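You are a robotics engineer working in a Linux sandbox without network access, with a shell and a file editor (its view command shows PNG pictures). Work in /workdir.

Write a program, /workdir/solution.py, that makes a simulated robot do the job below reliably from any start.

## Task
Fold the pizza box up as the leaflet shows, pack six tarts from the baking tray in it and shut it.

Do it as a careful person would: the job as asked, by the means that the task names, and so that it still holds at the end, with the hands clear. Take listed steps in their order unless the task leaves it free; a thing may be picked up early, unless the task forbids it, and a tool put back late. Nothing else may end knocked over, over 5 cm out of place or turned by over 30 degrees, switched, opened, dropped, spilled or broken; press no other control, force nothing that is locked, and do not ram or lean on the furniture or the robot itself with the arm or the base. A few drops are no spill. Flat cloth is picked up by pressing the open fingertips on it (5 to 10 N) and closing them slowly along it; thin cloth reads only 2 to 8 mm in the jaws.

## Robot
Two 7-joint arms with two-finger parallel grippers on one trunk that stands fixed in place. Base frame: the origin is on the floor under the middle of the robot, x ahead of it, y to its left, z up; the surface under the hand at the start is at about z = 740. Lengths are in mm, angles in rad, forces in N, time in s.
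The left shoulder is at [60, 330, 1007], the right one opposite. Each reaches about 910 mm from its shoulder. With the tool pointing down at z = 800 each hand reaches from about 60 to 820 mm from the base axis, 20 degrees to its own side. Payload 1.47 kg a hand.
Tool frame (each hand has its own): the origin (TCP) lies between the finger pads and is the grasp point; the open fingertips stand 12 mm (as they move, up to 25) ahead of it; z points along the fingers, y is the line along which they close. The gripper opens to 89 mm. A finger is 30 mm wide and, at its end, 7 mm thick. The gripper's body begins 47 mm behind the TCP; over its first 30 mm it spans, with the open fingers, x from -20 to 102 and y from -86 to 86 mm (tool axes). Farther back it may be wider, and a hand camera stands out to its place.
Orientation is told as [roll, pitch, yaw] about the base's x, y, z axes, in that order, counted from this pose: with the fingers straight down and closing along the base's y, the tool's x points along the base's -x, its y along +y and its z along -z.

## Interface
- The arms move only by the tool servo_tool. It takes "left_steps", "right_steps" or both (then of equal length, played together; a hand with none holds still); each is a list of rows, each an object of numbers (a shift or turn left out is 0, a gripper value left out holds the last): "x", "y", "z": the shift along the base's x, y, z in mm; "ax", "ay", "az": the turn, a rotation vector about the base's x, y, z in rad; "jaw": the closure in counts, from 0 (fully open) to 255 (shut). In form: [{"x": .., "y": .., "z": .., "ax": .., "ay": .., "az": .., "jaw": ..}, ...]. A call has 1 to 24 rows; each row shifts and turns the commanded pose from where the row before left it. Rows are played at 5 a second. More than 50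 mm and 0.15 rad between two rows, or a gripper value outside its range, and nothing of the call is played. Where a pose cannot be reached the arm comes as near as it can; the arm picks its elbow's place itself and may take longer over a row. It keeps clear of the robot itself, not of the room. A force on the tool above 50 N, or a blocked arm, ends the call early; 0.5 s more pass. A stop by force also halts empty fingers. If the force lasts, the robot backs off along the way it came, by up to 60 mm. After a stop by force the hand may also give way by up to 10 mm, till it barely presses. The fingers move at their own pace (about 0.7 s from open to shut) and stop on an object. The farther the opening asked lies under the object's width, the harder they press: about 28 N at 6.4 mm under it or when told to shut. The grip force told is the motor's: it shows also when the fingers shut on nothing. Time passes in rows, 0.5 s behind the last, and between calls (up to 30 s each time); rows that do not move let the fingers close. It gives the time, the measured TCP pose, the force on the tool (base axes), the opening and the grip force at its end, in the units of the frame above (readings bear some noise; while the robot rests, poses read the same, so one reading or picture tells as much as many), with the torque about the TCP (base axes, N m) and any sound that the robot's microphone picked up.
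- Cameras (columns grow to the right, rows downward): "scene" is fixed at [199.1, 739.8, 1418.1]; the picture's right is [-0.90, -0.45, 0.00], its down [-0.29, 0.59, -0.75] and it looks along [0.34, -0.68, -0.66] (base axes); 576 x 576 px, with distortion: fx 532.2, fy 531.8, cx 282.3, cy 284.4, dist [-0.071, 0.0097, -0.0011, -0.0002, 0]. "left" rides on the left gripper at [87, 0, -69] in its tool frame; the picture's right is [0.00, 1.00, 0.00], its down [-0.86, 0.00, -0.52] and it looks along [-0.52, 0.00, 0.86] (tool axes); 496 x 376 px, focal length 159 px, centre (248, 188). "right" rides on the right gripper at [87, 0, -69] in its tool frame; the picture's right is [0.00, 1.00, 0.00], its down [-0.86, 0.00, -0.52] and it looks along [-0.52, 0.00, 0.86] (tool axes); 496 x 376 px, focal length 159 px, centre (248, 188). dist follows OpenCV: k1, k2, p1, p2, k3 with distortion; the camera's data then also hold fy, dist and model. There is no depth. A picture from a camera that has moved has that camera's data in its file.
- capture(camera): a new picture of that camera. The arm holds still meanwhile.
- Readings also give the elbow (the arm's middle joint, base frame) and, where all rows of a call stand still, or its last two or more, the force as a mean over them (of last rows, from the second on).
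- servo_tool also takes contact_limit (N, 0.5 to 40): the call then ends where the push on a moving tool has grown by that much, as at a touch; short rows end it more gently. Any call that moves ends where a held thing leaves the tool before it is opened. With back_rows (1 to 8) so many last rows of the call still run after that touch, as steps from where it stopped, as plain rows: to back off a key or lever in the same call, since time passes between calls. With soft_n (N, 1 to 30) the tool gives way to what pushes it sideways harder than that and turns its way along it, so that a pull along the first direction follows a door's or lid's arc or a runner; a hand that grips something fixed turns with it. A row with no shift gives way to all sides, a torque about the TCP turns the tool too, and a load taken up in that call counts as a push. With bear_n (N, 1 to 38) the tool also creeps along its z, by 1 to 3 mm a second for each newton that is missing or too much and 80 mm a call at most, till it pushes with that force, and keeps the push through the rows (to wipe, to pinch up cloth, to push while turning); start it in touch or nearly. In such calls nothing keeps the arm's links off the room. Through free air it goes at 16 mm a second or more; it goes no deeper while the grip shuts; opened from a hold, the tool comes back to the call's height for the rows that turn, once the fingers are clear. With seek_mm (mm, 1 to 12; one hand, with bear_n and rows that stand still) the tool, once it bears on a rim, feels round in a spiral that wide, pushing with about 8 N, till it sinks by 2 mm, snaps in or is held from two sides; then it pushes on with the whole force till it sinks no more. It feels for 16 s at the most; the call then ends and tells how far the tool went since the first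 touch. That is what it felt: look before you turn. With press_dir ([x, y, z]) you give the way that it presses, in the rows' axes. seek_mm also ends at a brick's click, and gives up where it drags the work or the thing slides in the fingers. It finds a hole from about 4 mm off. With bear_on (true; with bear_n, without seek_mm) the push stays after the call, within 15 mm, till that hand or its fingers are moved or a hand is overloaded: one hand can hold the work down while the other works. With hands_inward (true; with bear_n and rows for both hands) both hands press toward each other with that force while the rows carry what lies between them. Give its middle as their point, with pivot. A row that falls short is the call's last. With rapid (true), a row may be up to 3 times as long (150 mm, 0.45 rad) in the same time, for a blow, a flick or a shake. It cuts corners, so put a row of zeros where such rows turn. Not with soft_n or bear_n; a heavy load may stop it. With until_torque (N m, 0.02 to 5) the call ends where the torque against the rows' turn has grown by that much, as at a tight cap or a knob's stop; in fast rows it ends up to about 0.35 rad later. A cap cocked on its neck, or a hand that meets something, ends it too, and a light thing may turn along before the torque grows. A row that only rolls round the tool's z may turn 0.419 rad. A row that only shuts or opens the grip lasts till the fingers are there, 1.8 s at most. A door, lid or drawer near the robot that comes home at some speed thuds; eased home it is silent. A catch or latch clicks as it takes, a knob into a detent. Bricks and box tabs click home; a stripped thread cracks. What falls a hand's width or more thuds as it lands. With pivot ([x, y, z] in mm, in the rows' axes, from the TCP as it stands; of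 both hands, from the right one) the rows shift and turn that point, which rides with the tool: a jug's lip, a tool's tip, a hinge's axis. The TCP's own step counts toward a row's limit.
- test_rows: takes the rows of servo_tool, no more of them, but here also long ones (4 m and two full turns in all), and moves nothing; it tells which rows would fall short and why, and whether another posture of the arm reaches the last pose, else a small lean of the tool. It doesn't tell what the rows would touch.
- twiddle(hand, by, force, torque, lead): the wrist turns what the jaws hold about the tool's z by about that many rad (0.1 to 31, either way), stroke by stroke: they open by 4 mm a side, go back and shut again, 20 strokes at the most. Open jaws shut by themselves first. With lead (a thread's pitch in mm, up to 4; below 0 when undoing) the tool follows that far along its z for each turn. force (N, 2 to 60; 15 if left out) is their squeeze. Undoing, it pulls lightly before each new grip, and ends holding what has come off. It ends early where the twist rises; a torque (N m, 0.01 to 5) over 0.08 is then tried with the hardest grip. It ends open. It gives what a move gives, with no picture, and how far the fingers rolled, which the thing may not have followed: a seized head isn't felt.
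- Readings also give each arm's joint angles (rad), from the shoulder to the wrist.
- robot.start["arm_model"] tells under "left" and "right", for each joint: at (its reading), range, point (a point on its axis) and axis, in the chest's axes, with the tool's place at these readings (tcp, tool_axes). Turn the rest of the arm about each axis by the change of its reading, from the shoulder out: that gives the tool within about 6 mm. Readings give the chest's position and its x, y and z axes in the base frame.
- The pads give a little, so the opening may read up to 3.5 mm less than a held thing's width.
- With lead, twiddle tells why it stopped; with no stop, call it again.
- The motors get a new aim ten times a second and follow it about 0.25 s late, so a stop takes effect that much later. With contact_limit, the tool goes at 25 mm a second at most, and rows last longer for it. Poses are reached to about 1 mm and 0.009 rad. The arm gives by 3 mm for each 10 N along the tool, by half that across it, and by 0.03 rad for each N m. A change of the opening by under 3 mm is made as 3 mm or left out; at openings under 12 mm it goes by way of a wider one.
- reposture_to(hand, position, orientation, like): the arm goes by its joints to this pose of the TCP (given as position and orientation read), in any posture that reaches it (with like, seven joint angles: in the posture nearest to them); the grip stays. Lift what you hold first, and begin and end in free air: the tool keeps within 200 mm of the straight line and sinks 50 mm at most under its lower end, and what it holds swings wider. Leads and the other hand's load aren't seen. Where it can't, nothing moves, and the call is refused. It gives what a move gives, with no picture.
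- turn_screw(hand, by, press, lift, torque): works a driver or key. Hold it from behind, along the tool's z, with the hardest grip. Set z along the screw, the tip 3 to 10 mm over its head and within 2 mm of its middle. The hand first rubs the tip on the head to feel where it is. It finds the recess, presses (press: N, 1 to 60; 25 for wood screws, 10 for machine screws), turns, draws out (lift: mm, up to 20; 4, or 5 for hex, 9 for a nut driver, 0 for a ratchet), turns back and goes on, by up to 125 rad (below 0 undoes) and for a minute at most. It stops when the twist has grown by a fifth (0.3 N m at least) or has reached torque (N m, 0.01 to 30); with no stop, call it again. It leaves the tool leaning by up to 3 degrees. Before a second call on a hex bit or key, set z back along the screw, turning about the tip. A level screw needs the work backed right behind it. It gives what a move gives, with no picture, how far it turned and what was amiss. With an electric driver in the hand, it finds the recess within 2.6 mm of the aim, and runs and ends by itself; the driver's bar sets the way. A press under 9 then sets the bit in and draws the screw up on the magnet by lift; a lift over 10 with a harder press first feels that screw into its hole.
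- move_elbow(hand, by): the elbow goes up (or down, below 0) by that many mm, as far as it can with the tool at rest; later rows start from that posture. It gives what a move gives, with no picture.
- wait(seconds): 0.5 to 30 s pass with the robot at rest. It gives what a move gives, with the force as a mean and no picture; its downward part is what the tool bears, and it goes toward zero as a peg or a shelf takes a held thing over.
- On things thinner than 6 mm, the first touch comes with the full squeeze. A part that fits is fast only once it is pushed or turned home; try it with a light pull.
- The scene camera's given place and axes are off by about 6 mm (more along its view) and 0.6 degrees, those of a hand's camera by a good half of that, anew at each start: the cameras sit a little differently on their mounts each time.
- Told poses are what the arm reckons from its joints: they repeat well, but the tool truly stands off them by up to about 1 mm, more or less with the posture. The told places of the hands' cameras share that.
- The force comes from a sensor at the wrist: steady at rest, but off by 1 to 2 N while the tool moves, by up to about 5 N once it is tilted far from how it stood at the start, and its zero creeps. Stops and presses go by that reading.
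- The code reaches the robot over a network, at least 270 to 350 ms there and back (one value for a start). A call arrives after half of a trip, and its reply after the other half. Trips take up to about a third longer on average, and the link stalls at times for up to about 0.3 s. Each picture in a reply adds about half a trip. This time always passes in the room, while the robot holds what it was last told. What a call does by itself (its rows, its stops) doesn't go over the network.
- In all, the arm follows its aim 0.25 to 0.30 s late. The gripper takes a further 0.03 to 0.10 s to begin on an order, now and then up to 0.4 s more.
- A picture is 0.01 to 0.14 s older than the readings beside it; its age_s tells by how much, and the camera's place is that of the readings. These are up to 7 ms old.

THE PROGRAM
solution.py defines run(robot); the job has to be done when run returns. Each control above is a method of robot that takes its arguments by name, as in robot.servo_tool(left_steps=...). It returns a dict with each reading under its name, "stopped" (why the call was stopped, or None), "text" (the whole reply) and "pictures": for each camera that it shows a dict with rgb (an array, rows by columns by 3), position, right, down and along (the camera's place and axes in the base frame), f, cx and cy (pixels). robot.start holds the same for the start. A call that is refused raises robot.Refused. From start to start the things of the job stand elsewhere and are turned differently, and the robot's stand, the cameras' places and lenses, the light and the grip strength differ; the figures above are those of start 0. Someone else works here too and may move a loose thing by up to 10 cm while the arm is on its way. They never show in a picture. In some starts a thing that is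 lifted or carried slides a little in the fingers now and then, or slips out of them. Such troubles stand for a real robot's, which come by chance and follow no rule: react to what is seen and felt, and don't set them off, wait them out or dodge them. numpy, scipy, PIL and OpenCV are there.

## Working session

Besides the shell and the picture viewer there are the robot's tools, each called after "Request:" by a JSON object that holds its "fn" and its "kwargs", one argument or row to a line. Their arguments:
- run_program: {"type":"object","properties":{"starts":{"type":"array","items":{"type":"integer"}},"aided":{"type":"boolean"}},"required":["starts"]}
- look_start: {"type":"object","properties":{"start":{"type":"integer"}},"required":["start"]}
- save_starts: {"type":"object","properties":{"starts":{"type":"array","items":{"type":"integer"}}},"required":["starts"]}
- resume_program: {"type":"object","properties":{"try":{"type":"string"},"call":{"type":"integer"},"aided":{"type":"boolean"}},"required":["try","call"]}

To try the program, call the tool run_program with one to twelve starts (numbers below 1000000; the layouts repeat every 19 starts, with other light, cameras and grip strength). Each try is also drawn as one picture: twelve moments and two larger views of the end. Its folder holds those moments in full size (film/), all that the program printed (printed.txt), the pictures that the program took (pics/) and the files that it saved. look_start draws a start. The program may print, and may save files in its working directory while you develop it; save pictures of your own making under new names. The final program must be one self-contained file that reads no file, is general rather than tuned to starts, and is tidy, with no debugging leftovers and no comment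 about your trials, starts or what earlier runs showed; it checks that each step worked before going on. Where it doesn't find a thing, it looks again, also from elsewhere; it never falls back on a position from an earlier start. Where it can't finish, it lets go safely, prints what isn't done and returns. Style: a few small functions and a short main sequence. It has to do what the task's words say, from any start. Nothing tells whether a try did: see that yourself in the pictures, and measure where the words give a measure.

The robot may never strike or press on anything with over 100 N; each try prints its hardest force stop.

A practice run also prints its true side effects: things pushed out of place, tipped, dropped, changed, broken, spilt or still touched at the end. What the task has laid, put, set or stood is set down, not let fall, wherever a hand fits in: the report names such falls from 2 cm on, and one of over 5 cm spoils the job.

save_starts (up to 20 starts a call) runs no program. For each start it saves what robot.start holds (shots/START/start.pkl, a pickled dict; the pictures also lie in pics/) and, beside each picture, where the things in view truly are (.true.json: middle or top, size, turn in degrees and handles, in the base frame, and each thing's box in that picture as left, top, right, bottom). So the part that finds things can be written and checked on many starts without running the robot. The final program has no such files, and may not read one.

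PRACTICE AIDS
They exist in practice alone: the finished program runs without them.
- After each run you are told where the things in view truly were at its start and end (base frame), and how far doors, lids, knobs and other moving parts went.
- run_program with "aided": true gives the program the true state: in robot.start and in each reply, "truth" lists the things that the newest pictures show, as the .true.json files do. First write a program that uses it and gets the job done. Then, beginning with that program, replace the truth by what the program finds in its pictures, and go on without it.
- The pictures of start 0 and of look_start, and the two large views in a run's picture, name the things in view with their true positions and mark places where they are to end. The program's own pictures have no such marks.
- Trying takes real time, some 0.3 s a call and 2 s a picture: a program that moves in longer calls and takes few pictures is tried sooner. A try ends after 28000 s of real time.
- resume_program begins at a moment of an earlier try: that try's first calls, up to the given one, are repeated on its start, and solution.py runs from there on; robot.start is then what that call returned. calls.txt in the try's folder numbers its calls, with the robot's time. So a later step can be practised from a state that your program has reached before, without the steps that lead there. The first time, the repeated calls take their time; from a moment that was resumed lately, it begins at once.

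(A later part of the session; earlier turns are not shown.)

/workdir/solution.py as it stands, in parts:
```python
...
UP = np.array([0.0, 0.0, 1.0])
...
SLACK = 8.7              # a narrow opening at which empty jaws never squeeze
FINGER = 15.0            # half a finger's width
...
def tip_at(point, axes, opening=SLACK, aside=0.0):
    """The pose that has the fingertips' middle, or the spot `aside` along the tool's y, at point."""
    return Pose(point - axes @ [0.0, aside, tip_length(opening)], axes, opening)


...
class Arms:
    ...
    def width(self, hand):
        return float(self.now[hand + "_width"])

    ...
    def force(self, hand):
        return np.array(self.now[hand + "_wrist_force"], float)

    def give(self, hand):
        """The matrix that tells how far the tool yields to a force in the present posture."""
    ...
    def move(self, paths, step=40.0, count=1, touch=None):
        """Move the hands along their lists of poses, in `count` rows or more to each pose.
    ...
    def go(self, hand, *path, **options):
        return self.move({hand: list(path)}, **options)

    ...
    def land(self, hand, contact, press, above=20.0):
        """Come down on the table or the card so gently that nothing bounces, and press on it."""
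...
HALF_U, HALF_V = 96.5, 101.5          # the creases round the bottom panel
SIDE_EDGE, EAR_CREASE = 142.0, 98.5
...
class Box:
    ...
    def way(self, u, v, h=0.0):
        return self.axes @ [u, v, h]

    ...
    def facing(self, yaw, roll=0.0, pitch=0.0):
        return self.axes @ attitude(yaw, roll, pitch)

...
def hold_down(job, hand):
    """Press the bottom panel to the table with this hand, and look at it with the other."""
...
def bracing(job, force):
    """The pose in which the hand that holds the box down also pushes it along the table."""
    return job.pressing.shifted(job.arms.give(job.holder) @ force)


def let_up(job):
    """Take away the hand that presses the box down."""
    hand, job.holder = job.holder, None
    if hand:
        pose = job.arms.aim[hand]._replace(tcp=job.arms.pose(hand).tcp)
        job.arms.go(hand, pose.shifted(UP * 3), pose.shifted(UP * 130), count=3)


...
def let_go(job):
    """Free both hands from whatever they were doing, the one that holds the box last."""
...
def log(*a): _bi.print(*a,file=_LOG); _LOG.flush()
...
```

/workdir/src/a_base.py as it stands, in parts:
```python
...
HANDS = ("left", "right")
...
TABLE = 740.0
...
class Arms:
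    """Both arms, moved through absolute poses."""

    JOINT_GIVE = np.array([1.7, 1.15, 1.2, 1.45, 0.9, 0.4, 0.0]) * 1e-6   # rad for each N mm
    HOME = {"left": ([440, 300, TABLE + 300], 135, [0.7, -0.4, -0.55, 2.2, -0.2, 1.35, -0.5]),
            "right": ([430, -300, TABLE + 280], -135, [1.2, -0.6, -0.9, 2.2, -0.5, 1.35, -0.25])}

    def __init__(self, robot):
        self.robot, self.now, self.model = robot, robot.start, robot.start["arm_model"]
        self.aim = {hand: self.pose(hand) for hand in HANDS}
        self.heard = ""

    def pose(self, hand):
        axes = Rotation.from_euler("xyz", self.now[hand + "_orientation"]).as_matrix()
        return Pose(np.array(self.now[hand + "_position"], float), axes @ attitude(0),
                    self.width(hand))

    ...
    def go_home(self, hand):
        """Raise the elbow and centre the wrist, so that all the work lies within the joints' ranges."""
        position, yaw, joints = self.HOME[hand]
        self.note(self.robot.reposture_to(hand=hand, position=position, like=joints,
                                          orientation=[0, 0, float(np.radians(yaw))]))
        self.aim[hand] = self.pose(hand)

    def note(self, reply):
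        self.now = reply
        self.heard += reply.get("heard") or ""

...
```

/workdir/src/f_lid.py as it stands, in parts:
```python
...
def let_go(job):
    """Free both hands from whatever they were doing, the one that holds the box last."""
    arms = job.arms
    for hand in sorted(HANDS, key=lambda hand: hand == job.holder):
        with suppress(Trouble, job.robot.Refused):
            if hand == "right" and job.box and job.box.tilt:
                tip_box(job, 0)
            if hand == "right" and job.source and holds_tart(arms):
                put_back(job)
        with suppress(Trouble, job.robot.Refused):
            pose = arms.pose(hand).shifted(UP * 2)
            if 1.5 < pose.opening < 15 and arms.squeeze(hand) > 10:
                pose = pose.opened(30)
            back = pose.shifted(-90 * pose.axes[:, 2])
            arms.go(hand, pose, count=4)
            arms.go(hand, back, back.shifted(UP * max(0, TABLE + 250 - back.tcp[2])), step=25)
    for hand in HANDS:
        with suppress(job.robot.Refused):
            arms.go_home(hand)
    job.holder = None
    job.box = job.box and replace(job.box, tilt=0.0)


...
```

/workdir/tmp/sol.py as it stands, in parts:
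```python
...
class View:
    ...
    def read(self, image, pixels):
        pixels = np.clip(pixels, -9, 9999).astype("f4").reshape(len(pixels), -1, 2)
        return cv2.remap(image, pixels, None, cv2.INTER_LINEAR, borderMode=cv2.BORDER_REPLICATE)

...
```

Request:
{"fn": "run_program", "kwargs": {
  "starts": [1900,1904,1911,3015,3006,700051],
  "aided": true
}}

```text
start 1900: the program ran to its end; ended at 860 s after 386 calls; force stops 0; side effects: none; picture: runs/101_start1900/film.png
truly, at the start (base frame, mm): pizza box middle [590.0, 130.0, 741.0], turned 0.0 degrees; tart middle [659.0, -206.0, 754.0], turned 14.0 degrees; pizza box inside top [590.0, 132.0, 743.0], turned 0.0 degrees; tart middle [661.0, -123.0, 754.0], turned -43.0 degrees; tart middle [493.0, -119.0, 754.0], turned 89.0 degrees; tart middle [577.0, -121.0, 754.0], turned -157.0 degrees; tart middle [491.0, -202.0, 754.0], turned 146.0 degrees; tart middle [575.0, -204.0, 754.0], turned -100.0 degrees; pizza box left side middle [471.0, 130.0, 741.0], turned to 0.0 degrees (shut 90.0, open 0.0); pizza box left front ear middle [472.0, 3.0, 741.0], turned to -0.0 degrees (shut 90.0, open 0.0); pizza box left back ear middle [471.0, 254.0, 741.0], turned to 0.0 degrees (shut 90.0, open 0.0); rinse arm middle [655.0, -360.0, 762.0], turned 0.0 degrees; pizza box front wall middle [591.0, 6.0, 741.0], turned to -0.0 degrees (shut 90.0, open 0.0); wash nozzle middle [545.0, -515.0, 764.0], turned -90.0 degrees; wash arm middle [655.0, -435.0, 764.0], turned 0.0 degrees; pizza box wall top middle [591.0, -20.0, 741.0], turned to 0.0 degrees (shut 90.0, open 0.0)
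truly, at the end (base frame, mm): pizza box middle [438.0, 60.0, 741.0], turned 0.0 degrees; tart middle [496.0, 109.0, 753.0], turned 145.0 degrees; pizza box inside top [438.0, 62.0, 743.0], turned 0.0 degrees; tart middle [383.0, 110.0, 753.0], turned 88.0 degrees; pizza box wall top middle [437.0, -39.0, 786.0], turned to 92.3 degrees (shut 90.0, open 0.0); pizza box front wall middle [437.0, -42.0, 764.0], turned to 89.4 degrees (shut 90.0, open 0.0); pizza box inner wall middle [437.0, -35.0, 764.0], turned to 86.8 degrees (shut 90.0, open 0.0); pizza box lid flap middle [437.0, -30.0, 762.0], turned to 85.0 degrees (shut 90.0, open 0.0); pizza box lid middle [438.0, 67.0, 783.0], turned to 94.7 degrees (shut 90.0, open 0.0); pizza box right front ear middle [505.0, -39.0, 764.0], turned to 89.6 degrees (shut 90.0, open 0.0); pizza box left lid wing middle [345.0, 65.0, 765.0], turned to 87.7 degrees (shut 90.0, open 0.0); pizza box left side middle [341.0, 60.0, 764.0], turned to 90.0 degrees (shut 90.0, open 0.0); pizza box right lid wing middle [530.0, 64.0, 765.0], turned to 87.7 degrees (shut 90.0, open 0.0); pizza box right side middle [534.0, 60.0, 764.0], turned to 90.0 degrees (shut 90.0, open 0.0); pizza box left back ear middle [367.0, 159.0, 764.0], turned to 89.4 degrees (shut 90.0, open 0.0); pizza box back wall middle [438.0, 163.0, 764.0], turned to 87.3 degrees (shut 90.0, open 0.0)
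truly, parts that move: pizza box left side turns from 90 (shut) to 0 (open) degrees: 0 at the start, 0 to 153.1 on the way, 90 at the end; pizza box left front ear turns from 90 (shut) to 0 (open) degrees: -0 at the start, -54 to 152.2 on the way, 89.6 at the end; pizza box left back ear turns from 90 (shut) to 0 (open) degrees: 0 at the start, -53.9 to 150.1 on the way, 89.4 at the end; pizza box front wall turns from 90 (shut) to 0 (open) degrees: -0 at the start, -0 to 90.7 on the way, 89.4 at the end; pizza box wall top turns from 90 (shut) to 0 (open) degrees: 0 at the start, 0 to 98.5 on the way, 92.3 at the end; pizza box left lid wing turns from 90 (shut) to 0 (open) degrees: 0 at the start, -0.4 to 144.5 on the way, 87.7 at the end; pizza box back wall turns from 90 (shut) to 0 (open) degrees: -0 at the start, -2.4 to 90.5 on the way, 87.3 at the end; pizza box lid turns from 90 (shut) to 0 (open) degrees: 0 at the start, -1.4 to 94.7 on the way, 94.7 at the end

start 1904: the program ran to its end; ended at 1037 s after 438 calls; force stops 1, the hardest at 50 N; side effects: none; picture: runs/101_start1904/film.png
truly, at the start (base frame, mm): pizza box middle [428.0, 122.0, 741.0], turned 25.0 degrees; tart middle [534.0, -142.0, 754.0], turned 80.0 degrees; pizza box inside top [428.0, 123.0, 743.0], turned 25.0 degrees; tart middle [601.0, -238.0, 754.0], turned -109.0 degrees; tart middle [699.0, -172.0, 754.0], turned -52.0 degrees; tart middle [616.0, -157.0, 754.0], turned -166.0 degrees; tart middle [684.0, -253.0, 754.0], turned 5.0 degrees; tart middle [519.0, -223.0, 754.0], turned 137.0 degrees; pizza box right side middle [536.0, 172.0, 741.0], turned to 0.0 degrees (shut 90.0, open 0.0); pizza box right front ear middle [590.0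, 57.0, 741.0], turned to -0.0 degrees (shut 90.0, open 0.0); pizza box front wall middle [481.0, 9.0, 741.0], turned to -0.0 degrees (shut 90.0, open 0.0); pizza box wall top middle [492.0, -14.0, 741.0], turned to 0.0 degrees (shut 90.0, open 0.0); pizza box inner wall middle [502.0, -37.0, 741.0], turned to 0.0 degrees (shut 90.0, open 0.0); pizza box right back ear middle [484.0, 284.0, 741.0], turned to 0.0 degrees (shut 90.0, open 0.0); pizza box back wall middle [376.0, 234.0, 741.0], turned to -0.0 degrees (shut 90.0, open 0.0); pizza box left side middle [320.0, 71.0, 741.0], turned to 0.0 degrees (shut 90.0, open 0.0)
truly, at the end (base frame, mm): pizza box middle [437.0, 36.0, 741.0], turned 0.0 degrees; tart middle [495.0, 84.0, 753.0], turned 137.0 degrees; pizza box inside top [437.0, 38.0, 743.0], turned 0.0 degrees; pizza box wall top middle [436.0, -62.0, 786.0], turned to 92.0 degrees (shut 90.0, open 0.0); pizza box front wall middle [436.0, -66.0, 764.0], turned to 89.4 degrees (shut 90.0, open 0.0); pizza box inner wall middle [436.0, -58.0, 764.0], turned to 87.1 degrees (shut 90.0, open 0.0); pizza box lid flap middle [436.0, -54.0, 762.0], turned to 85.0 degrees (shut 90.0, open 0.0); pizza box lid middle [437.0, 43.0, 783.0], turned to 94.6 degrees (shut 90.0, open 0.0); pizza box left lid wing middle [344.0, 41.0, 766.0], turned to 87.7 degrees (shut 90.0, open 0.0); pizza box left side middle [340.0, 37.0, 764.0], turned to 90.2 degrees (shut 90.0, open 0.0); pizza box right lid wing middle [530.0, 40.0, 766.0], turned to 87.7 degrees (shut 90.0, open 0.0); pizza box right side middle [533.0, 36.0, 764.0], turned to 90.3 degrees (shut 90.0, open 0.0); pizza box left back ear middle [366.0, 135.0, 764.0], turned to 89.4 degrees (shut 90.0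, open 0.0); pizza box back wall middle [437.0, 139.0, 764.0], turned to 87.3 degrees (shut 90.0, open 0.0); pizza box right back ear middle [508.0, 134.0, 764.0], turned to 89.4 degrees (shut 90.0, open 0.0); baking tray middle [609.0, -198.0, 744.0], turned 80.0 degrees
truly, parts that move: pizza box right side turns from 90 (shut) to 0 (open) degrees: 0 at the start, -0.1 to 159.1 on the way, 90.3 at the end; pizza box right front ear turns from 90 (shut) to 0 (open) degrees: -0 at the start, -73.5 to 153.3 on the way, 89.6 at the end; pizza box front wall turns from 90 (shut) to 0 (open) degrees: -0 at the start, -0 to 90.7 on the way, 89.4 at the end; pizza box wall top turns from 90 (shut) to 0 (open) degrees: 0 at the start, 0 to 98.6 on the way, 92 at the end; pizza box inner wall turns from 90 (shut) to 0 (open) degrees: 0 at the start, 0 to 109.9 on the way, 87.1 at the end; pizza box right back ear turns from 90 (shut) to 0 (open) degrees: 0 at the start, -73.5 to 153 on the way, 89.4 at the end; pizza box back wall turns from 90 (shut) to 0 (open) degrees: -0 at the start, -2.5 to 90.5 on the way, 87.3 at the end; pizza box left side turns from 90 (shut) to 0 (open) degrees: 0 at the start, 0 to 151.7 on the way, 90.2 at the end
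Letting go: a move was stopped: stopped in row 9 (right hand): the force on the tool passed its limit at 50 N (t

start 1911: the program ran to its end; ended at 480 s after 200 calls; force stops 0; side effects: none; picture: runs/101_start1911/film.png
truly, at the start (base frame, mm): pizza box middle [595.0, 336.0, 741.0], turned -16.0 degrees; tart middle [670.0, 33.0, 754.0], turned -38.0 degrees; pizza box inside top [596.0, 338.0, 743.0], turned -16.0 degrees; tart middle [591.0, -56.0, 754.0], turned -95.0 degrees; tart middle [586.0, 27.0, 754.0], turned -152.0 degrees; tart middle [507.0, -61.0, 754.0], turned 151.0 degrees; tart middle [675.0, -50.0, 754.0], turned 19.0 degrees; tart middle [502.0, 22.0, 754.0], turned 94.0 degrees; pizza box left side middle [481.0, 370.0, 741.0], turned to 0.0 degrees (shut 90.0, open 0.0); pizza box left back ear middle [516.0, 488.0, 741.0], turned to 0.0 degrees (shut 90.0, open 0.0); pizza box left front ear middle [445.0, 248.0, 741.0], turned to -0.0 degrees (shut 90.0, open 0.0); pizza box back wall middle [630.0, 455.0, 741.0], turned to -0.0 degrees (shut 90.0, open 0.0); pizza box front wall middle [560.0, 217.0, 741.0], turned to -0.0 degrees (shut 90.0, open 0.0); pizza box wall top middle [553.0, 192.0, 741.0], turned to 0.0 degrees (shut 90.0, open 0.0); pizza box inner wall middle [545.0, 168.0, 741.0], turned to 0.0 degrees (shut 90.0, open 0.0); pizza box right side middle [709.0, 302.0, 741.0], turned to 0.0 degrees (shut 90.0, open 0.0)
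truly, at the end (base frame, mm): pizza box middle [459.0, 332.0, 741.0], turned -17.0 degrees; tart middle [670.0, 33.0, 754.0], turned -38.0 degrees; pizza box inside top [459.0, 333.0, 743.0], turned -17.0 degrees; tart middle [591.0, -56.0, 754.0], turned -95.0 degrees; tart middle [586.0, 27.0, 754.0], turned -152.0 degrees; tart middle [507.0, -61.0, 754.0], turned 151.0 degrees; tart middle [675.0, -50.0, 754.0], turned 19.0 degrees; tart middle [502.0, 22.0, 754.0], turned 94.0 degrees; pizza box wall top middle [431.0, 237.0, 786.0], turned to 94.9 degrees (shut 90.0, open 0.0); pizza box front wall middle [430.0, 234.0, 764.0], turned to 89.4 degrees (shut 90.0, open 0.0); pizza box inner wall middle [432.0, 241.0, 764.0], turned to 84.2 degrees (shut 90.0, open 0.0); pizza box left side middle [367.0, 359.0, 764.0], turned to 90.3 degrees (shut 90.0, open 0.0); pizza box right side middle [551.0, 304.0, 764.0], turned to 90.1 degrees (shut 90.0, open 0.0); pizza box left back ear middle [419.0, 447.0, 764.0], turned to 87.9 degrees (shut 90.0, open 0.0); pizza box right back ear middle [555.0, 406.0, 764.0], turned to 89.4 degrees (shut 90.0, open 0.0); pizza box back wall middle [494.0, 451.0, 742.0], turned to 0.1 degrees (shut 90.0, open 0.0)
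truly, parts that move: pizza box left side turns from 90 (shut) to 0 (open) degrees: 0 at the start, 0 to 155.5 on the way, 90.3 at the end; pizza box left back ear turns from 90 (shut) to 0 (open) degrees: 0 at the start, -61.9 to 151.2 on the way, 87.9 at the end; pizza box left front ear turns from 90 (shut) to 0 (open) degrees: -0 at the start, -61.9 to 153.7 on the way, 89.6 at the end; pizza box back wall turns from 90 (shut) to 0 (open) degrees: -0 at the start, -0 to 0.2 on the way, 0.1 at the end; pizza box front wall turns from 90 (shut) to 0 (open) degrees: -0 at the start, -0 to 90.8 on the way, 89.4 at the end; pizza box wall top turns from 90 (shut) to 0 (open) degrees: 0 at the start, 0 to 98.5 on the way, 94.9 at the end; pizza box inner wall turns from 90 (shut) to 0 (open) degrees: 0 at the start, 0 to 109.3 on the way, 84.2 at the end; pizza box right side turns from 90 (shut) to 0 (open) degrees: 0 at the start, 0 to 158.5 on the way, 90.1 at the end
Letting go: the right hand does not reach its place
Letting go: it found no way there; nothing moved
Letting go: the right hand does not reach its place

start 3015: the program ran to its end; ended at 963 s after 421 calls; force stops 0; side effects: none; picture: runs/101_start3015/film.png
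truly, at the start (base frame, mm): pizza box middle [558.0, 257.0, 741.0], turned 8.0 degrees; tart middle [664.0, -35.0, 754.0], turned -159.0 degrees; pizza box inside top [558.0, 259.0, 743.0], turned 8.0 degrees; tart middle [660.0, -118.0, 754.0], turned -102.0 degrees; tart middle [748.0, -39.0, 754.0], turned -45.0 degrees; tart middle [580.0, -31.0, 754.0], turned 87.0 degrees; tart middle [744.0, -122.0, 754.0], turned 12.0 degrees; tart middle [576.0, -114.0, 754.0], turned 144.0 degrees; pizza box left side middle [440.0, 240.0, 741.0], turned to 0.0 degrees (shut 90.0, open 0.0); pizza box left front ear middle [457.0, 115.0, 741.0], turned to -0.0 degrees (shut 90.0, open 0.0); pizza box left back ear middle [423.0, 363.0, 741.0], turned to 0.0 degrees (shut 90.0, open 0.0); pizza box front wall middle [575.0, 134.0, 741.0], turned to -0.0 degrees (shut 90.0, open 0.0); pizza box wall top middle [579.0, 108.0, 741.0], turned to 0.0 degrees (shut 90.0, open 0.0); pizza box inner wall middle [582.0, 83.0, 741.0], turned to 0.0 degrees (shut 90.0, open 0.0); pizza box back wall middle [541.0, 380.0, 741.0], turned to -0.0 degrees (shut 90.0, open 0.0); wash nozzle middle [545.0, -465.0, 764.0], turned -90.0 degrees
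truly, at the end (base frame, mm): pizza box middle [438.0, 152.0, 741.0], turned 0.0 degrees; pizza box inside top [438.0, 153.0, 743.0], turned 0.0 degrees; pizza box wall top middle [438.0, 53.0, 786.0], turned to 91.9 degrees (shut 90.0, open 0.0); pizza box front wall middle [438.0, 50.0, 764.0], turned to 89.4 degrees (shut 90.0, open 0.0); pizza box inner wall middle [438.0, 57.0, 764.0], turned to 87.2 degrees (shut 90.0, open 0.0); pizza box lid flap middle [438.0, 62.0, 762.0], turned to 85.0 degrees (shut 90.0, open 0.0); pizza box lid middle [438.0, 159.0, 783.0], turned to 94.7 degrees (shut 90.0, open 0.0); pizza box right front ear middle [506.0, 53.0, 764.0], turned to 89.6 degrees (shut 90.0, open 0.0); pizza box left lid wing middle [345.0, 157.0, 765.0], turned to 87.7 degrees (shut 90.0, open 0.0); pizza box left side middle [342.0, 152.0, 764.0], turned to 90.1 degrees (shut 90.0, open 0.0); pizza box right lid wing middle [531.0, 156.0, 765.0], turned to 87.7 degrees (shut 90.0, open 0.0); pizza box right side middle [534.0, 152.0, 764.0], turned to 90.1 degrees (shut 90.0, open 0.0); pizza box left back ear middle [367.0, 250.0, 764.0], turned to 89.4 degrees (shut 90.0, open 0.0); pizza box back wall middle [438.0, 254.0, 764.0], turned to 87.3 degrees (shut 90.0, open 0.0); pizza box right back ear middle [509.0, 250.0, 764.0], turned to 89.4 degrees (shut 90.0, open 0.0); baking tray middle [662.0, -76.0, 744.0], turned 87.0 degrees
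truly, parts that move: pizza box left side turns from 90 (shut) to 0 (open) degrees: 0 at the start, 0 to 154.3 on the way, 90.1 at the end; pizza box left front ear turns from 90 (shut) to 0 (open) degrees: -0 at the start, -58 to 151.3 on the way, 89.6 at the end; pizza box left back ear turns from 90 (shut) to 0 (open) degrees: 0 at the start, -58 to 150 on the way, 89.4 at the end; pizza box front wall turns from 90 (shut) to 0 (open) degrees: -0 at the start, -0 to 90.7 on the way, 89.4 at the end; pizza box wall top turns from 90 (shut) to 0 (open) degrees: 0 at the start, 0 to 98.5 on the way, 91.9 at the end; pizza box inner wall turns from 90 (shut) to 0 (open) degrees: 0 at the start, 0 to 109.5 on the way, 87.2 at the end; pizza box back wall turns from 90 (shut) to 0 (open) degrees: -0 at the start, -2.4 to 90.6 on the way, 87.3 at the end; pizza box left lid wing turns from 90 (shut) to 0 (open) degrees: 0 at the start, 0 to 144.5 on the way, 87.7 at the end

start 3006: the program ran to its end; ended at 987 s after 446 calls; force stops 0; side effects: none; picture: runs/101_start3006/film.png
truly, at the start (base frame, mm): pizza box middle [428.0, 122.0, 741.0], turned 25.0 degrees; tart middle [534.0, -142.0, 754.0], turned 80.0 degrees; pizza box inside top [428.0, 123.0, 743.0], turned 25.0 degrees; tart middle [601.0, -238.0, 754.0], turned -109.0 degrees; tart middle [699.0, -172.0, 754.0], turned -52.0 degrees; tart middle [616.0, -157.0, 754.0], turned -166.0 degrees; tart middle [684.0, -253.0, 754.0], turned 5.0 degrees; tart middle [519.0, -223.0, 754.0], turned 137.0 degrees; pizza box right side middle [536.0, 172.0, 741.0], turned to 0.0 degrees (shut 90.0, open 0.0); pizza box right front ear middle [590.0, 57.0, 741.0], turned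 to -0.0 degrees (shut 90.0, open 0.0); pizza box right back ear middle [484.0, 284.0, 741.0], turned to 0.0 degrees (shut 90.0, open 0.0); pizza box front wall middle [481.0, 9.0, 741.0], turned to -0.0 degrees (shut 90.0, open 0.0); pizza box back wall middle [376.0, 234.0, 741.0], turned to -0.0 degrees (shut 90.0, open 0.0); pizza box leaflet middle [864.0, 40.0, 873.0], turned -90.0 degrees; pizza box wall top middle [492.0, -14.0, 741.0], turned to 0.0 degrees (shut 90.0, open 0.0); pizza box inner wall middle [502.0, -37.0, 741.0], turned to 0.0 degrees (shut 90.0, open 0.0)
truly, at the end (base frame, mm): pizza box middle [436.0, 35.0, 741.0], turned 0.0 degrees; tart middle [492.0, 85.0, 753.0], turned 137.0 degrees; pizza box inside top [436.0, 37.0, 743.0], turned 0.0 degrees; tart middle [379.0, 85.0, 753.0], turned 80.0 degrees; pizza box wall top middle [436.0, -63.0, 786.0], turned to 92.3 degrees (shut 90.0, open 0.0); pizza box front wall middle [436.0, -67.0, 764.0], turned to 89.4 degrees (shut 90.0, open 0.0); pizza box inner wall middle [436.0, -60.0, 764.0], turned to 86.8 degrees (shut 90.0, open 0.0); pizza box lid flap middle [436.0, -55.0, 762.0], turned to 85.0 degrees (shut 90.0, open 0.0); pizza box lid middle [436.0, 42.0, 783.0], turned to 94.7 degrees (shut 90.0, open 0.0); pizza box right front ear middle [504.0, -63.0, 764.0], turned to 89.6 degrees (shut 90.0, open 0.0); pizza box left lid wing middle [344.0, 40.0, 765.0], turned to 87.7 degrees (shut 90.0, open 0.0); pizza box left side middle [340.0, 35.0, 764.0], turned to 90.2 degrees (shut 90.0, open 0.0); pizza box right lid wing middle [529.0, 40.0, 765.0], turned to 87.7 degrees (shut 90.0, open 0.0); pizza box right side middle [533.0, 35.0, 764.0], turned to 90.0 degrees (shut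 90.0, open 0.0); pizza box left back ear middle [365.0, 134.0, 764.0], turned to 89.4 degrees (shut 90.0, open 0.0); pizza box back wall middle [436.0, 138.0, 764.0], turned to 87.3 degrees (shut 90.0, open 0.0)
truly, parts that move: pizza box right side turns from 90 (shut) to 0 (open) degrees: 0 at the start, -0.1 to 158.7 on the way, 90 at the end; pizza box right front ear turns from 90 (shut) to 0 (open) degrees: -0 at the start, -72.3 to 152 on the way, 89.6 at the end; pizza box right back ear turns from 90 (shut) to 0 (open) degrees: 0 at the start, -72.3 to 152.5 on the way, 89.4 at the end; pizza box front wall turns from 90 (shut) to 0 (open) degrees: -0 at the start, -0 to 90.7 on the way, 89.4 at the end; pizza box back wall turns from 90 (shut) to 0 (open) degrees: -0 at the start, -2.4 to 90.6 on the way, 87.3 at the end; pizza box wall top turns from 90 (shut) to 0 (open) degrees: 0 at the start, 0 to 98.5 on the way, 92.3 at the end; pizza box inner wall turns from 90 (shut) to 0 (open) degrees: 0 at the start, 0 to 109.5 on the way, 86.8 at the end; pizza box right lid wing turns from 90 (shut) to 0 (open) degrees: 0 at the start, -1.2 to 144.2 on the way, 87.7 at the end

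start 700051: the program ran to its end; ended at 928 s after 403 calls; force stops 0; side effects: none; picture: runs/101_start700051/film.png
truly, at the start (base frame, mm): pizza box middle [562.0, 205.0, 741.0], turned -23.0 degrees; tart middle [611.0, -82.0, 754.0], turned -154.0 degrees; pizza box inside top [562.0, 206.0, 743.0], turned -23.0 degrees; tart middle [614.0, -165.0, 754.0], turned -97.0 degrees; tart middle [530.0, -168.0, 754.0], turned 149.0 degrees; tart middle [695.0, -79.0, 754.0], turned -40.0 degrees; tart middle [528.0, -85.0, 754.0], turned 92.0 degrees; tart middle [698.0, -162.0, 754.0], turned 17.0 degrees; rinse arm middle [605.0, -310.0, 762.0], turned 0.0 degrees; baking tray middle [613.0, -123.0, 744.0], turned 92.0 degrees; wash arm middle [605.0, -385.0, 764.0], turned 0.0 degrees; pizza box left front ear middle [403.0, 134.0, 741.0], turned to -0.0 degrees (shut 90.0, open 0.0); pizza box left side middle [452.0, 251.0, 741.0], turned to 0.0 degrees (shut 90.0, open 0.0); pizza box front wall middle [513.0, 90.0, 741.0], turned to -0.0 degrees (shut 90.0, open 0.0); pizza box wall top middle [503.0, 66.0, 741.0], turned to 0.0 degrees (shut 90.0, open 0.0); wash nozzle middle [495.0, -465.0, 764.0], turned -90.0 degrees
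truly, at the end (base frame, mm): pizza box middle [439.0, 102.0, 741.0], turned 0.0 degrees; tart middle [496.0, 154.0, 753.0], turned 92.0 degrees; pizza box inside top [439.0, 104.0, 743.0], turned 0.0 degrees; tart middle [384.0, 153.0, 753.0], turned 148.0 degrees; pizza box wall top middle [438.0, 4.0, 786.0], turned to 92.1 degrees (shut 90.0, open 0.0); pizza box front wall middle [438.0, 1.0, 764.0], turned to 89.4 degrees (shut 90.0, open 0.0); pizza box inner wall middle [438.0, 8.0, 764.0], turned to 87.0 degrees (shut 90.0, open 0.0); pizza box lid flap middle [439.0, 12.0, 763.0], turned to 85.4 degrees (shut 90.0, open 0.0); pizza box lid middle [439.0, 109.0, 784.0], turned to 94.2 degrees (shut 90.0, open 0.0); pizza box right front ear middle [506.0, 4.0, 764.0], turned to 89.6 degrees (shut 90.0, open 0.0); pizza box left lid wing middle [346.0, 107.0, 766.0], turned to 87.7 degrees (shut 90.0, open 0.0); pizza box left side middle [343.0, 103.0, 764.0], turned to 90.0 degrees (shut 90.0, open 0.0); pizza box right lid wing middle [532.0, 106.0, 766.0], turned to 87.7 degrees (shut 90.0, open 0.0); pizza box right side middle [536.0, 102.0, 764.0], turned to 90.0 degrees (shut 90.0, open 0.0); pizza box left back ear middle [369.0, 201.0, 764.0], turned to 89.4 degrees (shut 90.0, open 0.0); pizza box back wall middle [440.0, 205.0, 764.0], turned to 87.3 degrees (shut 90.0, open 0.0)
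truly, parts that move: pizza box left front ear turns from 90 (shut) to 0 (open) degrees: -0 at the start, -59.9 to 152.3 on the way, 89.6 at the end; pizza box left side turns from 90 (shut) to 0 (open) degrees: 0 at the start, -0.1 to 154.8 on the way, 90 at the end; pizza box front wall turns from 90 (shut) to 0 (open) degrees: -0 at the start, -0 to 90.7 on the way, 89.4 at the end; pizza box wall top turns from 90 (shut) to 0 (open) degrees: 0 at the start, 0 to 98.5 on the way, 92.1 at the end; pizza box left back ear turns from 90 (shut) to 0 (open) degrees: 0 at the start, -59.9 to 151.3 on the way, 89.4 at the end; pizza box back wall turns from 90 (shut) to 0 (open) degrees: -0 at the start, -2.5 to 90.5 on the way, 87.3 at the end; pizza box right front ear turns from 90 (shut) to 0 (open) degrees: -0 at the start, -71.6 to 151.2 on the way, 89.6 at the end; pizza box inner wall turns from 90 (shut) to 0 (open) degrees: 0 at the start, 0 to 109.1 on the way, 87 at the end
```

```bash
cd /workdir && ./sm 101 | grep -v DONE | cut -c1-130; awk '/=== STEP 4/,0' runs/101_start1911/log.txt | cut -c1-125 | head -40; grep -B4 "passed its" runs/101_start1904/log.txt | cut -c1-150 | head -8; grep reposture runs/101_start1900/log.txt | cut -c1-100
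```

```text
## /workdir/runs/101_start1900 0@0 1@32 2@77 3@122 4@158 5@189 6@233 7@236 8@361 
## /workdir/runs/101_start1904 0@0 1@67 2@132 3@177 4@213 5@244 6@288 7@291 8@414 
81  L 346,174,764 F0,0,0 w8.0 q 0.7 -0.0 -0.2 2.8 -0.0 0.4 0.3 R 501,88,771 F1,-1,1 w7.5 q 0.6 0.6 0.1 2.0 1.8 0.5 -2.4 STOP row 9
PRINT Letting go: a move was stopped: stopped in row 9 (right hand): the force on the tool passed its limit at 50 N (the readings 
## /workdir/runs/101_start1911 0@0 1@44 2@89 3@134 4@171 
PRINT Letting go: the right hand does not reach its place
PRINT Letting go: it found no way there; nothing moved
PRINT Letting go: the right hand does not reach its place
=== FAIL Traceback (most recent call last):
## /workdir/runs/101_start3006 0@0 1@67 2@112 3@173 4@210 5@241 6@285 7@288 8@421 
## /workdir/runs/101_start3015 0@0 1@52 2@97 3@150 4@187 5@218 6@262 7@265 8@397 
## /workdir/runs/101_start700051 0@0 1@38 2@83 3@128 4@164 5@195 6@239 7@242 8@379 
=== STEP 4 raise the back wall call 171
172  L 518,524,1024 F0,0,-0 w8.4 q 1.5 -0.2 -1.8 1.8 -0.2 1.3 -0.5    
173 reposture_to L 440,299,1040 F0,-0,-1 w8.4 q 0.7 -0.4 -0.5 2.2 -0.2 1.3 -0.5    
174  R 387,217,890 F-0,0,0 w10.1 q 1.3 0.7 -0.5 1.3 0.3 1.2 1.2    
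PRINT Letting go: the right hand does not reach its place
175  L 440,299,1042 F1,0,-1 w8.4 q 0.7 -0.4 -0.5 2.2 -0.2 1.3 -0.5    
176  L 440,299,1132 F0,0,-1 w8.4 q 0.7 -0.3 -0.5 1.9 -0.2 1.6 -0.6    
177  R 386,217,892 F0,0,0 w10.1 q 1.3 0.7 -0.5 1.3 0.3 1.2 1.2    
178  R 386,217,990 F0,0,0 w10.1 q 1.3 0.7 -0.5 1.1 0.3 1.4 1.2    
179  L 517,524,1025 F0,0,-1 w8.4 q 0.4 0.1 -0.8 1.8 0.1 1.3 -0.7    
PRINT Letting go: it found no way there; nothing moved
180  L 516,524,1027 F0,0,-1 w8.4 q 0.4 0.1 -0.8 1.8 0.1 1.3 -0.7    
181  L 516,524,1117 F0,-1,-1 w8.4 q 0.4 0.1 -0.8 1.5 0.1 1.6 -0.8    
182  R 386,217,992 F0,0,0 w10.1 q 1.3 0.7 -0.5 1.1 0.3 1.4 1.2    
183  R 386,217,1082 F-0,0,0 w10.1 q 1.1 0.8 -0.4 0.5 0.3 1.8 1.2    
184 reposture_to R 429,-300,1019 F0,0,0 w10.1 q 1.1 -0.6 -0.8 2.2 -0.4 1.4 -0.3    
185  L 516,525,1024 F0,0,-1 w8.4 q 0.4 0.1 -0.8 1.8 0.1 1.3 -0.7    
186 reposture_to L 439,299,1040 F1,0,-1 w8.4 q 0.7 -0.4 -0.5 2.2 -0.2 1.3 -0.5    
187  R 391,216,894 F0,0,0 w10.1 q 1.4 0.7 -0.5 1.3 0.4 1.2 1.1    
PRINT Letting go: the right hand does not reach its place
188  L 441,300,1041 F0,0,-1 w8.4 q 0.7 -0.4 -0.5 2.2 -0.2 1.3 -0.5    
189  L 440,300,1132 F1,0,-1 w8.4 q 0.7 -0.3 -0.5 1.9 -0.2 1.6 -0.6    
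190  R 390,215,897 F0,0,0 w10.1 q 1.4 0.7 -0.5 1.3 0.4 1.2 1.1    
191  R 390,216,990 F-0,0,0 w10.1 q 1.3 0.7 -0.5 1.1 0.3 1.4 1.1    
=== FAIL Traceback (most recent call last):
  File "solution.py", line 1519, in run
    if not persist(job,step): raise Trouble('gave up')
                              ^^^^^^^^^^^^^^^^^^^^^^^^
<run_path>.Trouble: gave up

192 cap left    
193 cap right    
194 cap scene    
78 cap left    
   MEAS left 500.2,143.9,y-11.3  err 1.2 -0.1 0.7 ('side', -1)=1 q0.88
79  L 340,174,770 F0,0,0 w8.0 q 0.7 -0.0 -0.2 2.8 -0.0 0.4 0.3    
80  L 340,175,765 F1,-1,2 w8.0 q 0.7 -0.0 -0.2 2.8 -0.0 0.4 0.3    
81  L 346,174,764 F0,0,0 w8.0 q 0.7 -0.0 -0.2 2.8 -0.0 0.4 0.3 R 501,88,771 F1,-1,1 w7.5 q 0.6 0.6 0.1 2.0 1.8 0.5 -2.4 STOP row 9 (right): force on t
PRINT Letting go: a move was stopped: stopped in row 9 (right hand): the force on the tool passed its limit at 50 N (the readings are from after the s
2 reposture_to L 440,300,1040 F0,0,0 w88.9 q 0.7 -0.4 -0.5 2.2 -0.2 1.3 -0.5    
3 reposture_to R 430,-300,1020 F0,0,0 w88.9 q 1.1 -0.6 -0.8 2.2 -0.4 1.4 -0.3    
160 reposture_to L 440,300,1039 F1,0,1 w7.7 q 0.7 -0.4 -0.5 2.2 -0.2 1.3 -0.5    
190 reposture_to L 440,300,1039 F0,0,1 w9.2 q 0.7 -0.4 -0.5 2.2 -0.2 1.3 -0.5    
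205 reposture_to L 439,300,1040 F0,0,1 w7.9 q 0.7 -0.4 -0.5 2.2 -0.2 1.3 -0.5    
220 reposture_to L 439,300,1040 F0,0,1 w7.9 q 0.7 -0.4 -0.5 2.2 -0.2 1.3 -0.5    box=542,259,742,y-5
```

```bash
cd /workdir && python3 - <<'E'
def sub(f,*pairs):
    s=open('src/'+f).read()
    for a,b in pairs:
        assert s.count(a)==1,(f,a,s.count(a))
        s=s.replace(a,b)
    open('src/'+f,'w').write(s)
sub('a_base.py',
('''([440, 300, TABLE + 300], 135, [0.7, -0.4, -0.55, 2.2, -0.2, 1.35, -0.5])''','''([440, 520, TABLE + 300], 135, [0.2, -0.25, -0.65, 2.05, -0.15, 1.35, -1.05])'''),
('''        """Raise the elbow and centre the wrist, so that all the work lies within the joints' ranges."""
        position, yaw, joints = self.HOME[hand]
        self.note(self.robot.reposture_to(hand=hand, position=position, like=joints,
                                          orientation=[0, 0, float(np.radians(yaw))]))
        self.aim[hand] = self.pose(hand)
''','''        """If the way is free, take up a posture from which the work lies within the joints' ranges."""
        position, yaw, joints = self.HOME[hand]
        with suppress(self.robot.Refused):
            self.note(self.robot.reposture_to(hand=hand, position=position, like=joints,
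                                              orientation=[0, 0, float(np.radians(yaw))]))
            self.aim[hand] = self.pose(hand)
'''))
sub('f_lid.py',
('''    for hand in HANDS:
        with suppress(job.robot.Refused):
            arms.go_home(hand)
''','''    for hand in reversed(HANDS):
        arms.go_home(hand)
'''))
E
grep -h -o "row [0-9]* ([a-z]* hand): the force on the tool passed its limit at [0-9]* N" runs/0[789]*/log.txt runs/095*/printed.txt runs/1*/log.txt 2>/dev/null | sort | uniq -c; grep -l "passed its limit" runs/0[789]*/log.txt runs/095*/printed.txt runs/1*/log.txt | tr '\n' ' '; for r in 101_start1904 101_start1900 101_start3015 101_start1911; do echo $r; awk '/=== STEP 1/,/=== STEP 2/' runs/$r/log.txt | grep -o " R [0-9].* q[-0-9. ]*" | head -9 | cut -c1-90; done
```

```text
      2 row 12 (right hand): the force on the tool passed its limit at 50 N
      1 row 16 (left hand): the force on the tool passed its limit at 50 N
      2 row 2 (left hand): the force on the tool passed its limit at 50 N
      1 row 2 (right hand): the force on the tool passed its limit at 51 N
      1 row 2 (right hand): the force on the tool passed its limit at 52 N
      3 row 3 (left hand): the force on the tool passed its limit at 50 N
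      7 row 4 (left hand): the force on the tool passed its limit at 50 N
      1 row 5 (left hand): the force on the tool passed its limit at 50 N
      2 row 7 (left hand): the force on the tool passed its limit at 50 N
      1 row 7 (right hand): the force on the tool passed its limit at 50 N
      1 row 8 (left hand): the force on the tool passed its limit at 50 N
      1 row 9 (right hand): the force on the tool passed its limit at 50 N
runs/073_start0/log.txt runs/073_start6/log.txt runs/073_start7/log.txt runs/079_start7/log.txt runs/081_start4/log.txt runs/083_start10/log.txt runs/089_start9/log.txt runs/091_start1006/log.txt runs/091_start15/log.txt runs/091_start16/log.txt runs/091_start17/log.txt runs/091_start18/log.txt runs/095_start1905/printed.txt runs/101_start1904/log.txt 101_start1904
 R 438,43,890 F0,0,0 w9.2 q 1.4 0.4 -0.7 1.9 0.3 1.0 0.8    
 R 503,88,850 F0,0,0 w9.2 q 0.7 0.4 0.0 2.0 1.5 0.5 -2.0    
 R 503,88,775 F0,0,0 w9.2 q 0.6 0.6 0.1 2.0 1.7 0.4 -2.2    
 R 502,88,770 F2,2,26 w9.5 q 0.6 0.6 0.1 2.0 1.8 0.5 -2.4    
 R 502,88,770 F-1,0,29 w9.5 q 0.6 0.6 0.1 2.0 1.8 0.5 -2.3    
 R 501,88,771 F1,-1,1 w7.5 q 0.6 0.6 0.1 2.0 1.8 0.5 -2.4 
 R 499,89,773 F0,0,0 w8.0 q 0.6 0.6 0.1 2.0 1.8 0.5 -2.4    
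 R 486,23,989 F0,-1,0 w8.0 q 0.5 -0.0 0.0 2.2 1.1 0.6 -1.7    
 R 430,-300,1019 F0,0,0 w8.0 q 1.1 -0.6 -0.8 2.2 -0.4 1.4 -0.3    
101_start1900
 R 384,63,889 F0,0,0 w9.2 q 1.5 0.3 -0.7 2.0 0.2 0.9 1.0    
 R 451,104,851 F0,0,0 w9.2 q 0.6 0.3 0.2 2.1 1.7 0.3 -2.1    
 R 451,104,775 F0,0,0 w9.2 q 0.7 0.5 0.2 2.0 2.0 0.3 -2.4    
 R 451,104,770 F2,2,27 w9.2 q 0.7 0.5 0.1 2.1 2.1 0.4 -2.5    
 R 451,104,770 F0,0,31 w9.2 q 0.7 0.5 0.1 2.1 2.1 0.4 -2.5    
 R 449,105,769 F6,-1,30 w7.3 q 0.7 0.5 0.1 2.1 2.1 0.4 -2.5    
 R 448,105,769 F9,-2,31 w7.7 q 0.7 0.5 0.1 2.1 2.1 0.4 -2.6    
 R 450,105,769 F-1,2,31 w5.9 q 0.7 0.5 0.1 2.1 2.1 0.4 -2.5    
 R 449,105,769 F6,-1,30 w6.8 q 0.7 0.5 0.1 2.1 2.1 0.4 -2.6    
101_start3015
 R 432,161,891 F0,0,0 w9.2 q 1.4 0.7 -0.6 1.5 0.4 1.1 0.9    
 R 501,205,852 F0,0,0 w9.2 q 0.4 0.7 0.6 1.8 0.9 0.1 -1.5    
 R 500,205,777 F-0,0,0 w9.2 q 0.3 0.9 0.7 1.8 0.9 -0.1 -1.6    
 R 499,204,770 F1,1,23 w9.2 q 0.2 1.0 0.8 1.8 0.9 -0.2 -1.7    
 R 499,204,770 F-0,1,27 w9.2 q 0.2 1.0 0.8 1.8 0.8 -0.2 -1.7    
 R 496,205,770 F5,-3,29 w8.4 q 0.2 1.0 0.8 1.8 0.8 -0.2 -1.7    
 R 496,206,770 F10,-3,28 w8.8 q 0.2 1.0 0.8 1.8 0.8 -0.2 -1.7    
 R 497,205,770 F-1,1,27 w6.8 q 0.2 1.0 0.8 1.8 0.8 -0.2 -1.7    
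 R 497,206,770 F7,-2,27 w7.9 q 0.2 1.0 0.8 1.8 0.8 -0.2 -1.7    
101_start1911
 R 388,242,889 F0,0,0 w8.7 q 1.4 0.8 -0.6 1.2 0.4 1.3 1.1    
 R 457,280,850 F1,-2,-2 w8.7 q 0.6 0.7 0.4 1.7 0.4 -0.0 -0.9    
 R 456,281,775 F0,-2,-2 w8.7 q 0.6 0.9 0.5 1.7 0.4 -0.2 -0.9    
 R 457,279,770 F1,-1,19 w8.7 q 0.6 1.0 0.6 1.7 0.3 -0.2 -0.9    
 R 457,279,770 F0,-2,22 w8.7 q 0.6 1.0 0.6 1.7 0.3 -0.2 -0.9    
 R 453,280,770 F7,-5,22 w7.6 q 0.6 1.0 0.6 1.7 0.3 -0.3 -0.9    
 R 453,280,770 F9,-7,24 w8.0 q 0.6 1.0 0.6 1.7 0.4 -0.3 -0.9    
 R 454,280,770 F-2,-1,23 w5.5 q 0.6 1.0 0.6 1.7 0.3 -0.2 -0.9    
 R 453,280,770 F6,-6,23 w6.8 q 0.6 1.0 0.6 1.7 0.3 -0.2 -0.9    
```

```bash
cd /workdir && cat > exp/spike.py <<'E'
RESUME=('101_start1904',1)
VAR={}
_sl=slanted
def slanted(hand,point,box):
    p=_sl(hand,point,box); return tip_at(p.tip,p.axes,VAR.get('op',SLACK))
def trial(job):
    arms=job.arms
    hold_down(job,'right')
    box=job.box; crease,inward=box.at(-HALF_U,0),box.way(1,0); length=SIDE_EDGE-HALF_U
    def at(distance,height,force=np.zeros(3)):
        point = crease - inward * (distance + FINGER) + UP * height
        return tip_at(point + arms.give("left") @ force, job.box.facing(180))
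    arms.land("left", at(length + 6, 0), 2, 90)
    for k in range(4):
        arms.move({"left": [at(length, 0, inward * 16.5 * 0.7 - UP * 6)],"right": [bracing(job, -inward * 7)]}, count=10)
        arms.move({"left": [at(length, 0, inward * 16.5 - UP * 6)]*4,"right": [bracing(job, -inward * 11)]*4})
        log('W',VAR,arms.width('right'),arms.force('right'),arms.force('left'))
        arms.move({"left": [at(length+6, 0.5)], "right": [job.pressing]}, count=3)
    arms.go('left',at(length+6,90)); let_up(job)
def experiment(job):
    for v in ({},{'op':0.0}):
        VAR.clear(); VAR.update(v); bad=0
        for k in range(8):
            try: trial(job)
            except Trouble as t: bad+=1; log('SPIKE',v,k,t); let_go(job)
        log('RESULT',v,bad)
STEPS=(STEPS[0],('exp',experiment))
E
./mk; cat exp/spike.py >> solution.py
```

```text
(no output)
```

Request:
{"fn": "resume_program", "kwargs": {
  "try": "101_start1904",
  "call": 67,
  "aided": true
}}

```text
start 1904: the program ran to its end; ended at 1118 s after 407 calls; force stops 0; side effects: none; picture: runs/102_start1904/film.png
truly, at the start (base frame, mm): pizza box middle [428.0, 122.0, 741.0], turned 25.0 degrees; tart middle [534.0, -142.0, 754.0], turned 80.0 degrees; pizza box inside top [428.0, 123.0, 743.0], turned 25.0 degrees; tart middle [601.0, -238.0, 754.0], turned -109.0 degrees; tart middle [699.0, -172.0, 754.0], turned -52.0 degrees; tart middle [616.0, -157.0, 754.0], turned -166.0 degrees; tart middle [684.0, -253.0, 754.0], turned 5.0 degrees; tart middle [519.0, -223.0, 754.0], turned 137.0 degrees; pizza box right side middle [536.0, 172.0, 741.0], turned to 0.0 degrees (shut 90.0, open 0.0); pizza box right front ear middle [590.0, 57.0, 741.0], turned to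 -0.0 degrees (shut 90.0, open 0.0); pizza box front wall middle [481.0, 9.0, 741.0], turned to -0.0 degrees (shut 90.0, open 0.0); pizza box wall top middle [492.0, -14.0, 741.0], turned to 0.0 degrees (shut 90.0, open 0.0); pizza box inner wall middle [502.0, -37.0, 741.0], turned to 0.0 degrees (shut 90.0, open 0.0); pizza box right back ear middle [484.0, 284.0, 741.0], turned to 0.0 degrees (shut 90.0, open 0.0); pizza box back wall middle [376.0, 234.0, 741.0], turned to -0.0 degrees (shut 90.0, open 0.0); pizza box left side middle [320.0, 71.0, 741.0], turned to 0.0 degrees (shut 90.0, open 0.0)
truly, at the end (base frame, mm): pizza box middle [491.0, 132.0, 741.0], turned -13.0 degrees; tart middle [534.0, -142.0, 754.0], turned 80.0 degrees; pizza box inside top [492.0, 134.0, 743.0], turned -13.0 degrees; tart middle [699.0, -172.0, 754.0], turned -52.0 degrees; tart middle [684.0, -253.0, 754.0], turned 5.0 degrees; pizza box left side middle [375.0, 159.0, 742.0], turned to 0.3 degrees (shut 90.0, open 0.0); pizza box left back ear middle [404.0, 280.0, 742.0], turned to 0.2 degrees (shut 90.0, open 0.0); pizza box left front ear middle [346.0, 36.0, 742.0], turned to 0.0 degrees (shut 90.0, open 0.0); pizza box front wall middle [463.0, 11.0, 742.0], turned to 0.1 degrees (shut 90.0, open 0.0); pizza box wall top middle [457.0, -14.0, 742.0], turned to -0.0 degrees (shut 90.0, open 0.0); pizza box right side middle [607.0, 105.0, 742.0], turned to 0.1 degrees (shut 90.0, open 0.0); pizza box inner wall middle [451.0, -39.0, 742.0], turned to -0.0 degrees (shut 90.0, open 0.0); pizza box right front ear middle [578.0, -19.0, 742.0], turned to 0.1 degrees (shut 90.0, open 0.0); pizza box back wall middle [520.0, 253.0, 741.0], turned to 0.0 degrees (shut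 90.0, open 0.0); pizza box right back ear middle [635.0, 225.0, 742.0], turned to 0.3 degrees (shut 90.0, open 0.0); pizza box left lid wing middle [441.0, 397.0, 742.0], turned to 0.0 degrees (shut 90.0, open 0.0)
truly, parts that move: pizza box right side turns from 90 (shut) to 0 (open) degrees: 0 at the start, -0.1 to 0.2 on the way, 0.1 at the end; pizza box right front ear turns from 90 (shut) to 0 (open) degrees: -0 at the start, -0 to 0.2 on the way, 0.1 at the end; pizza box front wall turns from 90 (shut) to 0 (open) degrees: -0 at the start, -0 to 0.1 on the way, 0.1 at the end; pizza box wall top turns from 90 (shut) to 0 (open) degrees: 0 at the start, 0 to 0 on the way, -0 at the end; pizza box inner wall turns from 90 (shut) to 0 (open) degrees: 0 at the start, 0 to 0 on the way, -0 at the end; pizza box right back ear turns from 90 (shut) to 0 (open) degrees: 0 at the start, 0 to 0.3 on the way, 0.3 at the end; pizza box back wall turns from 90 (shut) to 0 (open) degrees: -0 at the start, -0 to -0 on the way, 0 at the end; pizza box left side turns from 90 (shut) to 0 (open) degrees: 0 at the start, -0.1 to 1.4 on the way, 0.3 at the end
```

```bash
cd /workdir && d=$(ls -d runs/* | tail -1); grep -E "SPIKE|RESULT|FAIL" $d/log.txt | cut -c1-150; grep "^W" $d/log.txt | awk 'NR%4==1||NR%4==0' | cut -c1-70 | head -40; grep -c "held thing" $d/log.txt
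```

```text
RESULT {} 0
RESULT {'op': 0.0} 0
W {} 9.2 [ 6.7 -4.5 29.7] [-14.7   3.3   5.1]
W {} 9.2 [ 6.7 -4.6 30.7] [-18.1   3.   10.9]
W {} 10.0 [10.  -3.  30.7] [-16.3   1.8   4.7]
W {} 9.5 [10.1 -2.8 31. ] [-18.5   0.7   7.6]
W {} 10.0 [ 9.4 -3.4 31.3] [-16.1   2.1   4.4]
W {} 9.5 [ 9.7 -0.9 28.2] [-17.3   2.4   7.2]
W {} 10.0 [10.8 -2.4 30.9] [-16.3   1.7   4.1]
W {} 10.0 [11.3 -2.1 30.4] [-20.1   1.6   8.3]
W {} 10.0 [10.5 -2.6 29.6] [-16.1   1.6   5.3]
W {} 10.0 [10.6 -2.2 29.9] [-18.5   3.4  11.9]
W {} 10.0 [10.3 -2.  29.9] [-14.4   0.5   3.5]
W {} 10.0 [11.7 -3.3 29.9] [-18.8   3.    8.5]
W {} 10.0 [10.4 -3.3 31.5] [-14.4   0.7   3. ]
W {} 10.0 [12.3 -1.1 28.2] [-18.8   2.9   8.5]
W {} 10.0 [10.3 -2.8 30.7] [-16.2   0.8   4.2]
W {} 10.0 [12.  -1.3 29.6] [-18.7   3.8  11.9]
W {'op': 0.0} 0.0 [12.3 -3.1 30.3] [-16.5   1.6   3.9]
W {'op': 0.0} 0.0 [13.6 -1.5 29.4] [-19.4   3.1   8.3]
W {'op': 0.0} 0.0 [12.8 -2.8 30.7] [-15.3   3.1   4. ]
W {'op': 0.0} 0.0 [14.8 -0.9 27.8] [-18.5   5.    8.6]
W {'op': 0.0} 0.0 [11.3 -2.5 31.1] [-15.5   3.3   3.9]
W {'op': 0.0} 0.0 [ 8.9 -4.6 33.2] [-17.8   2.2   4.5]
W {'op': 0.0} 0.0 [11.4 -2.2 30.7] [-16.5   3.1   8.2]
W {'op': 0.0} 0.0 [ 9.6 -2.5 31. ] [-20.2   4.   12.5]
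W {'op': 0.0} 0.0 [10.3 -3.2 31.1] [-17.2   3.5   8.1]
W {'op': 0.0} 0.0 [10.7 -3.5 30.8] [-18.2   4.7  12.1]
W {'op': 0.0} 0.0 [12.7 -2.5 30.5] [-18.1   4.6  10.5]
W {'op': 0.0} 0.0 [10.6 -3.6 31.3] [-20.1   5.4  13.4]
W {'op': 0.0} 0.0 [11.7 -2.9 31.5] [-19.1   4.5  12. ]
W {'op': 0.0} 0.0 [ 9.8 -3.9 32.4] [-23.8   5.6  18.5]
W {'op': 0.0} 0.0 [ 9.7 -4.2 31.7] [-21.7   3.4  16.4]
W {'op': 0.0} 0.0 [10.3 -3.8 29.8] [-25.    5.9  21.3]
7
```

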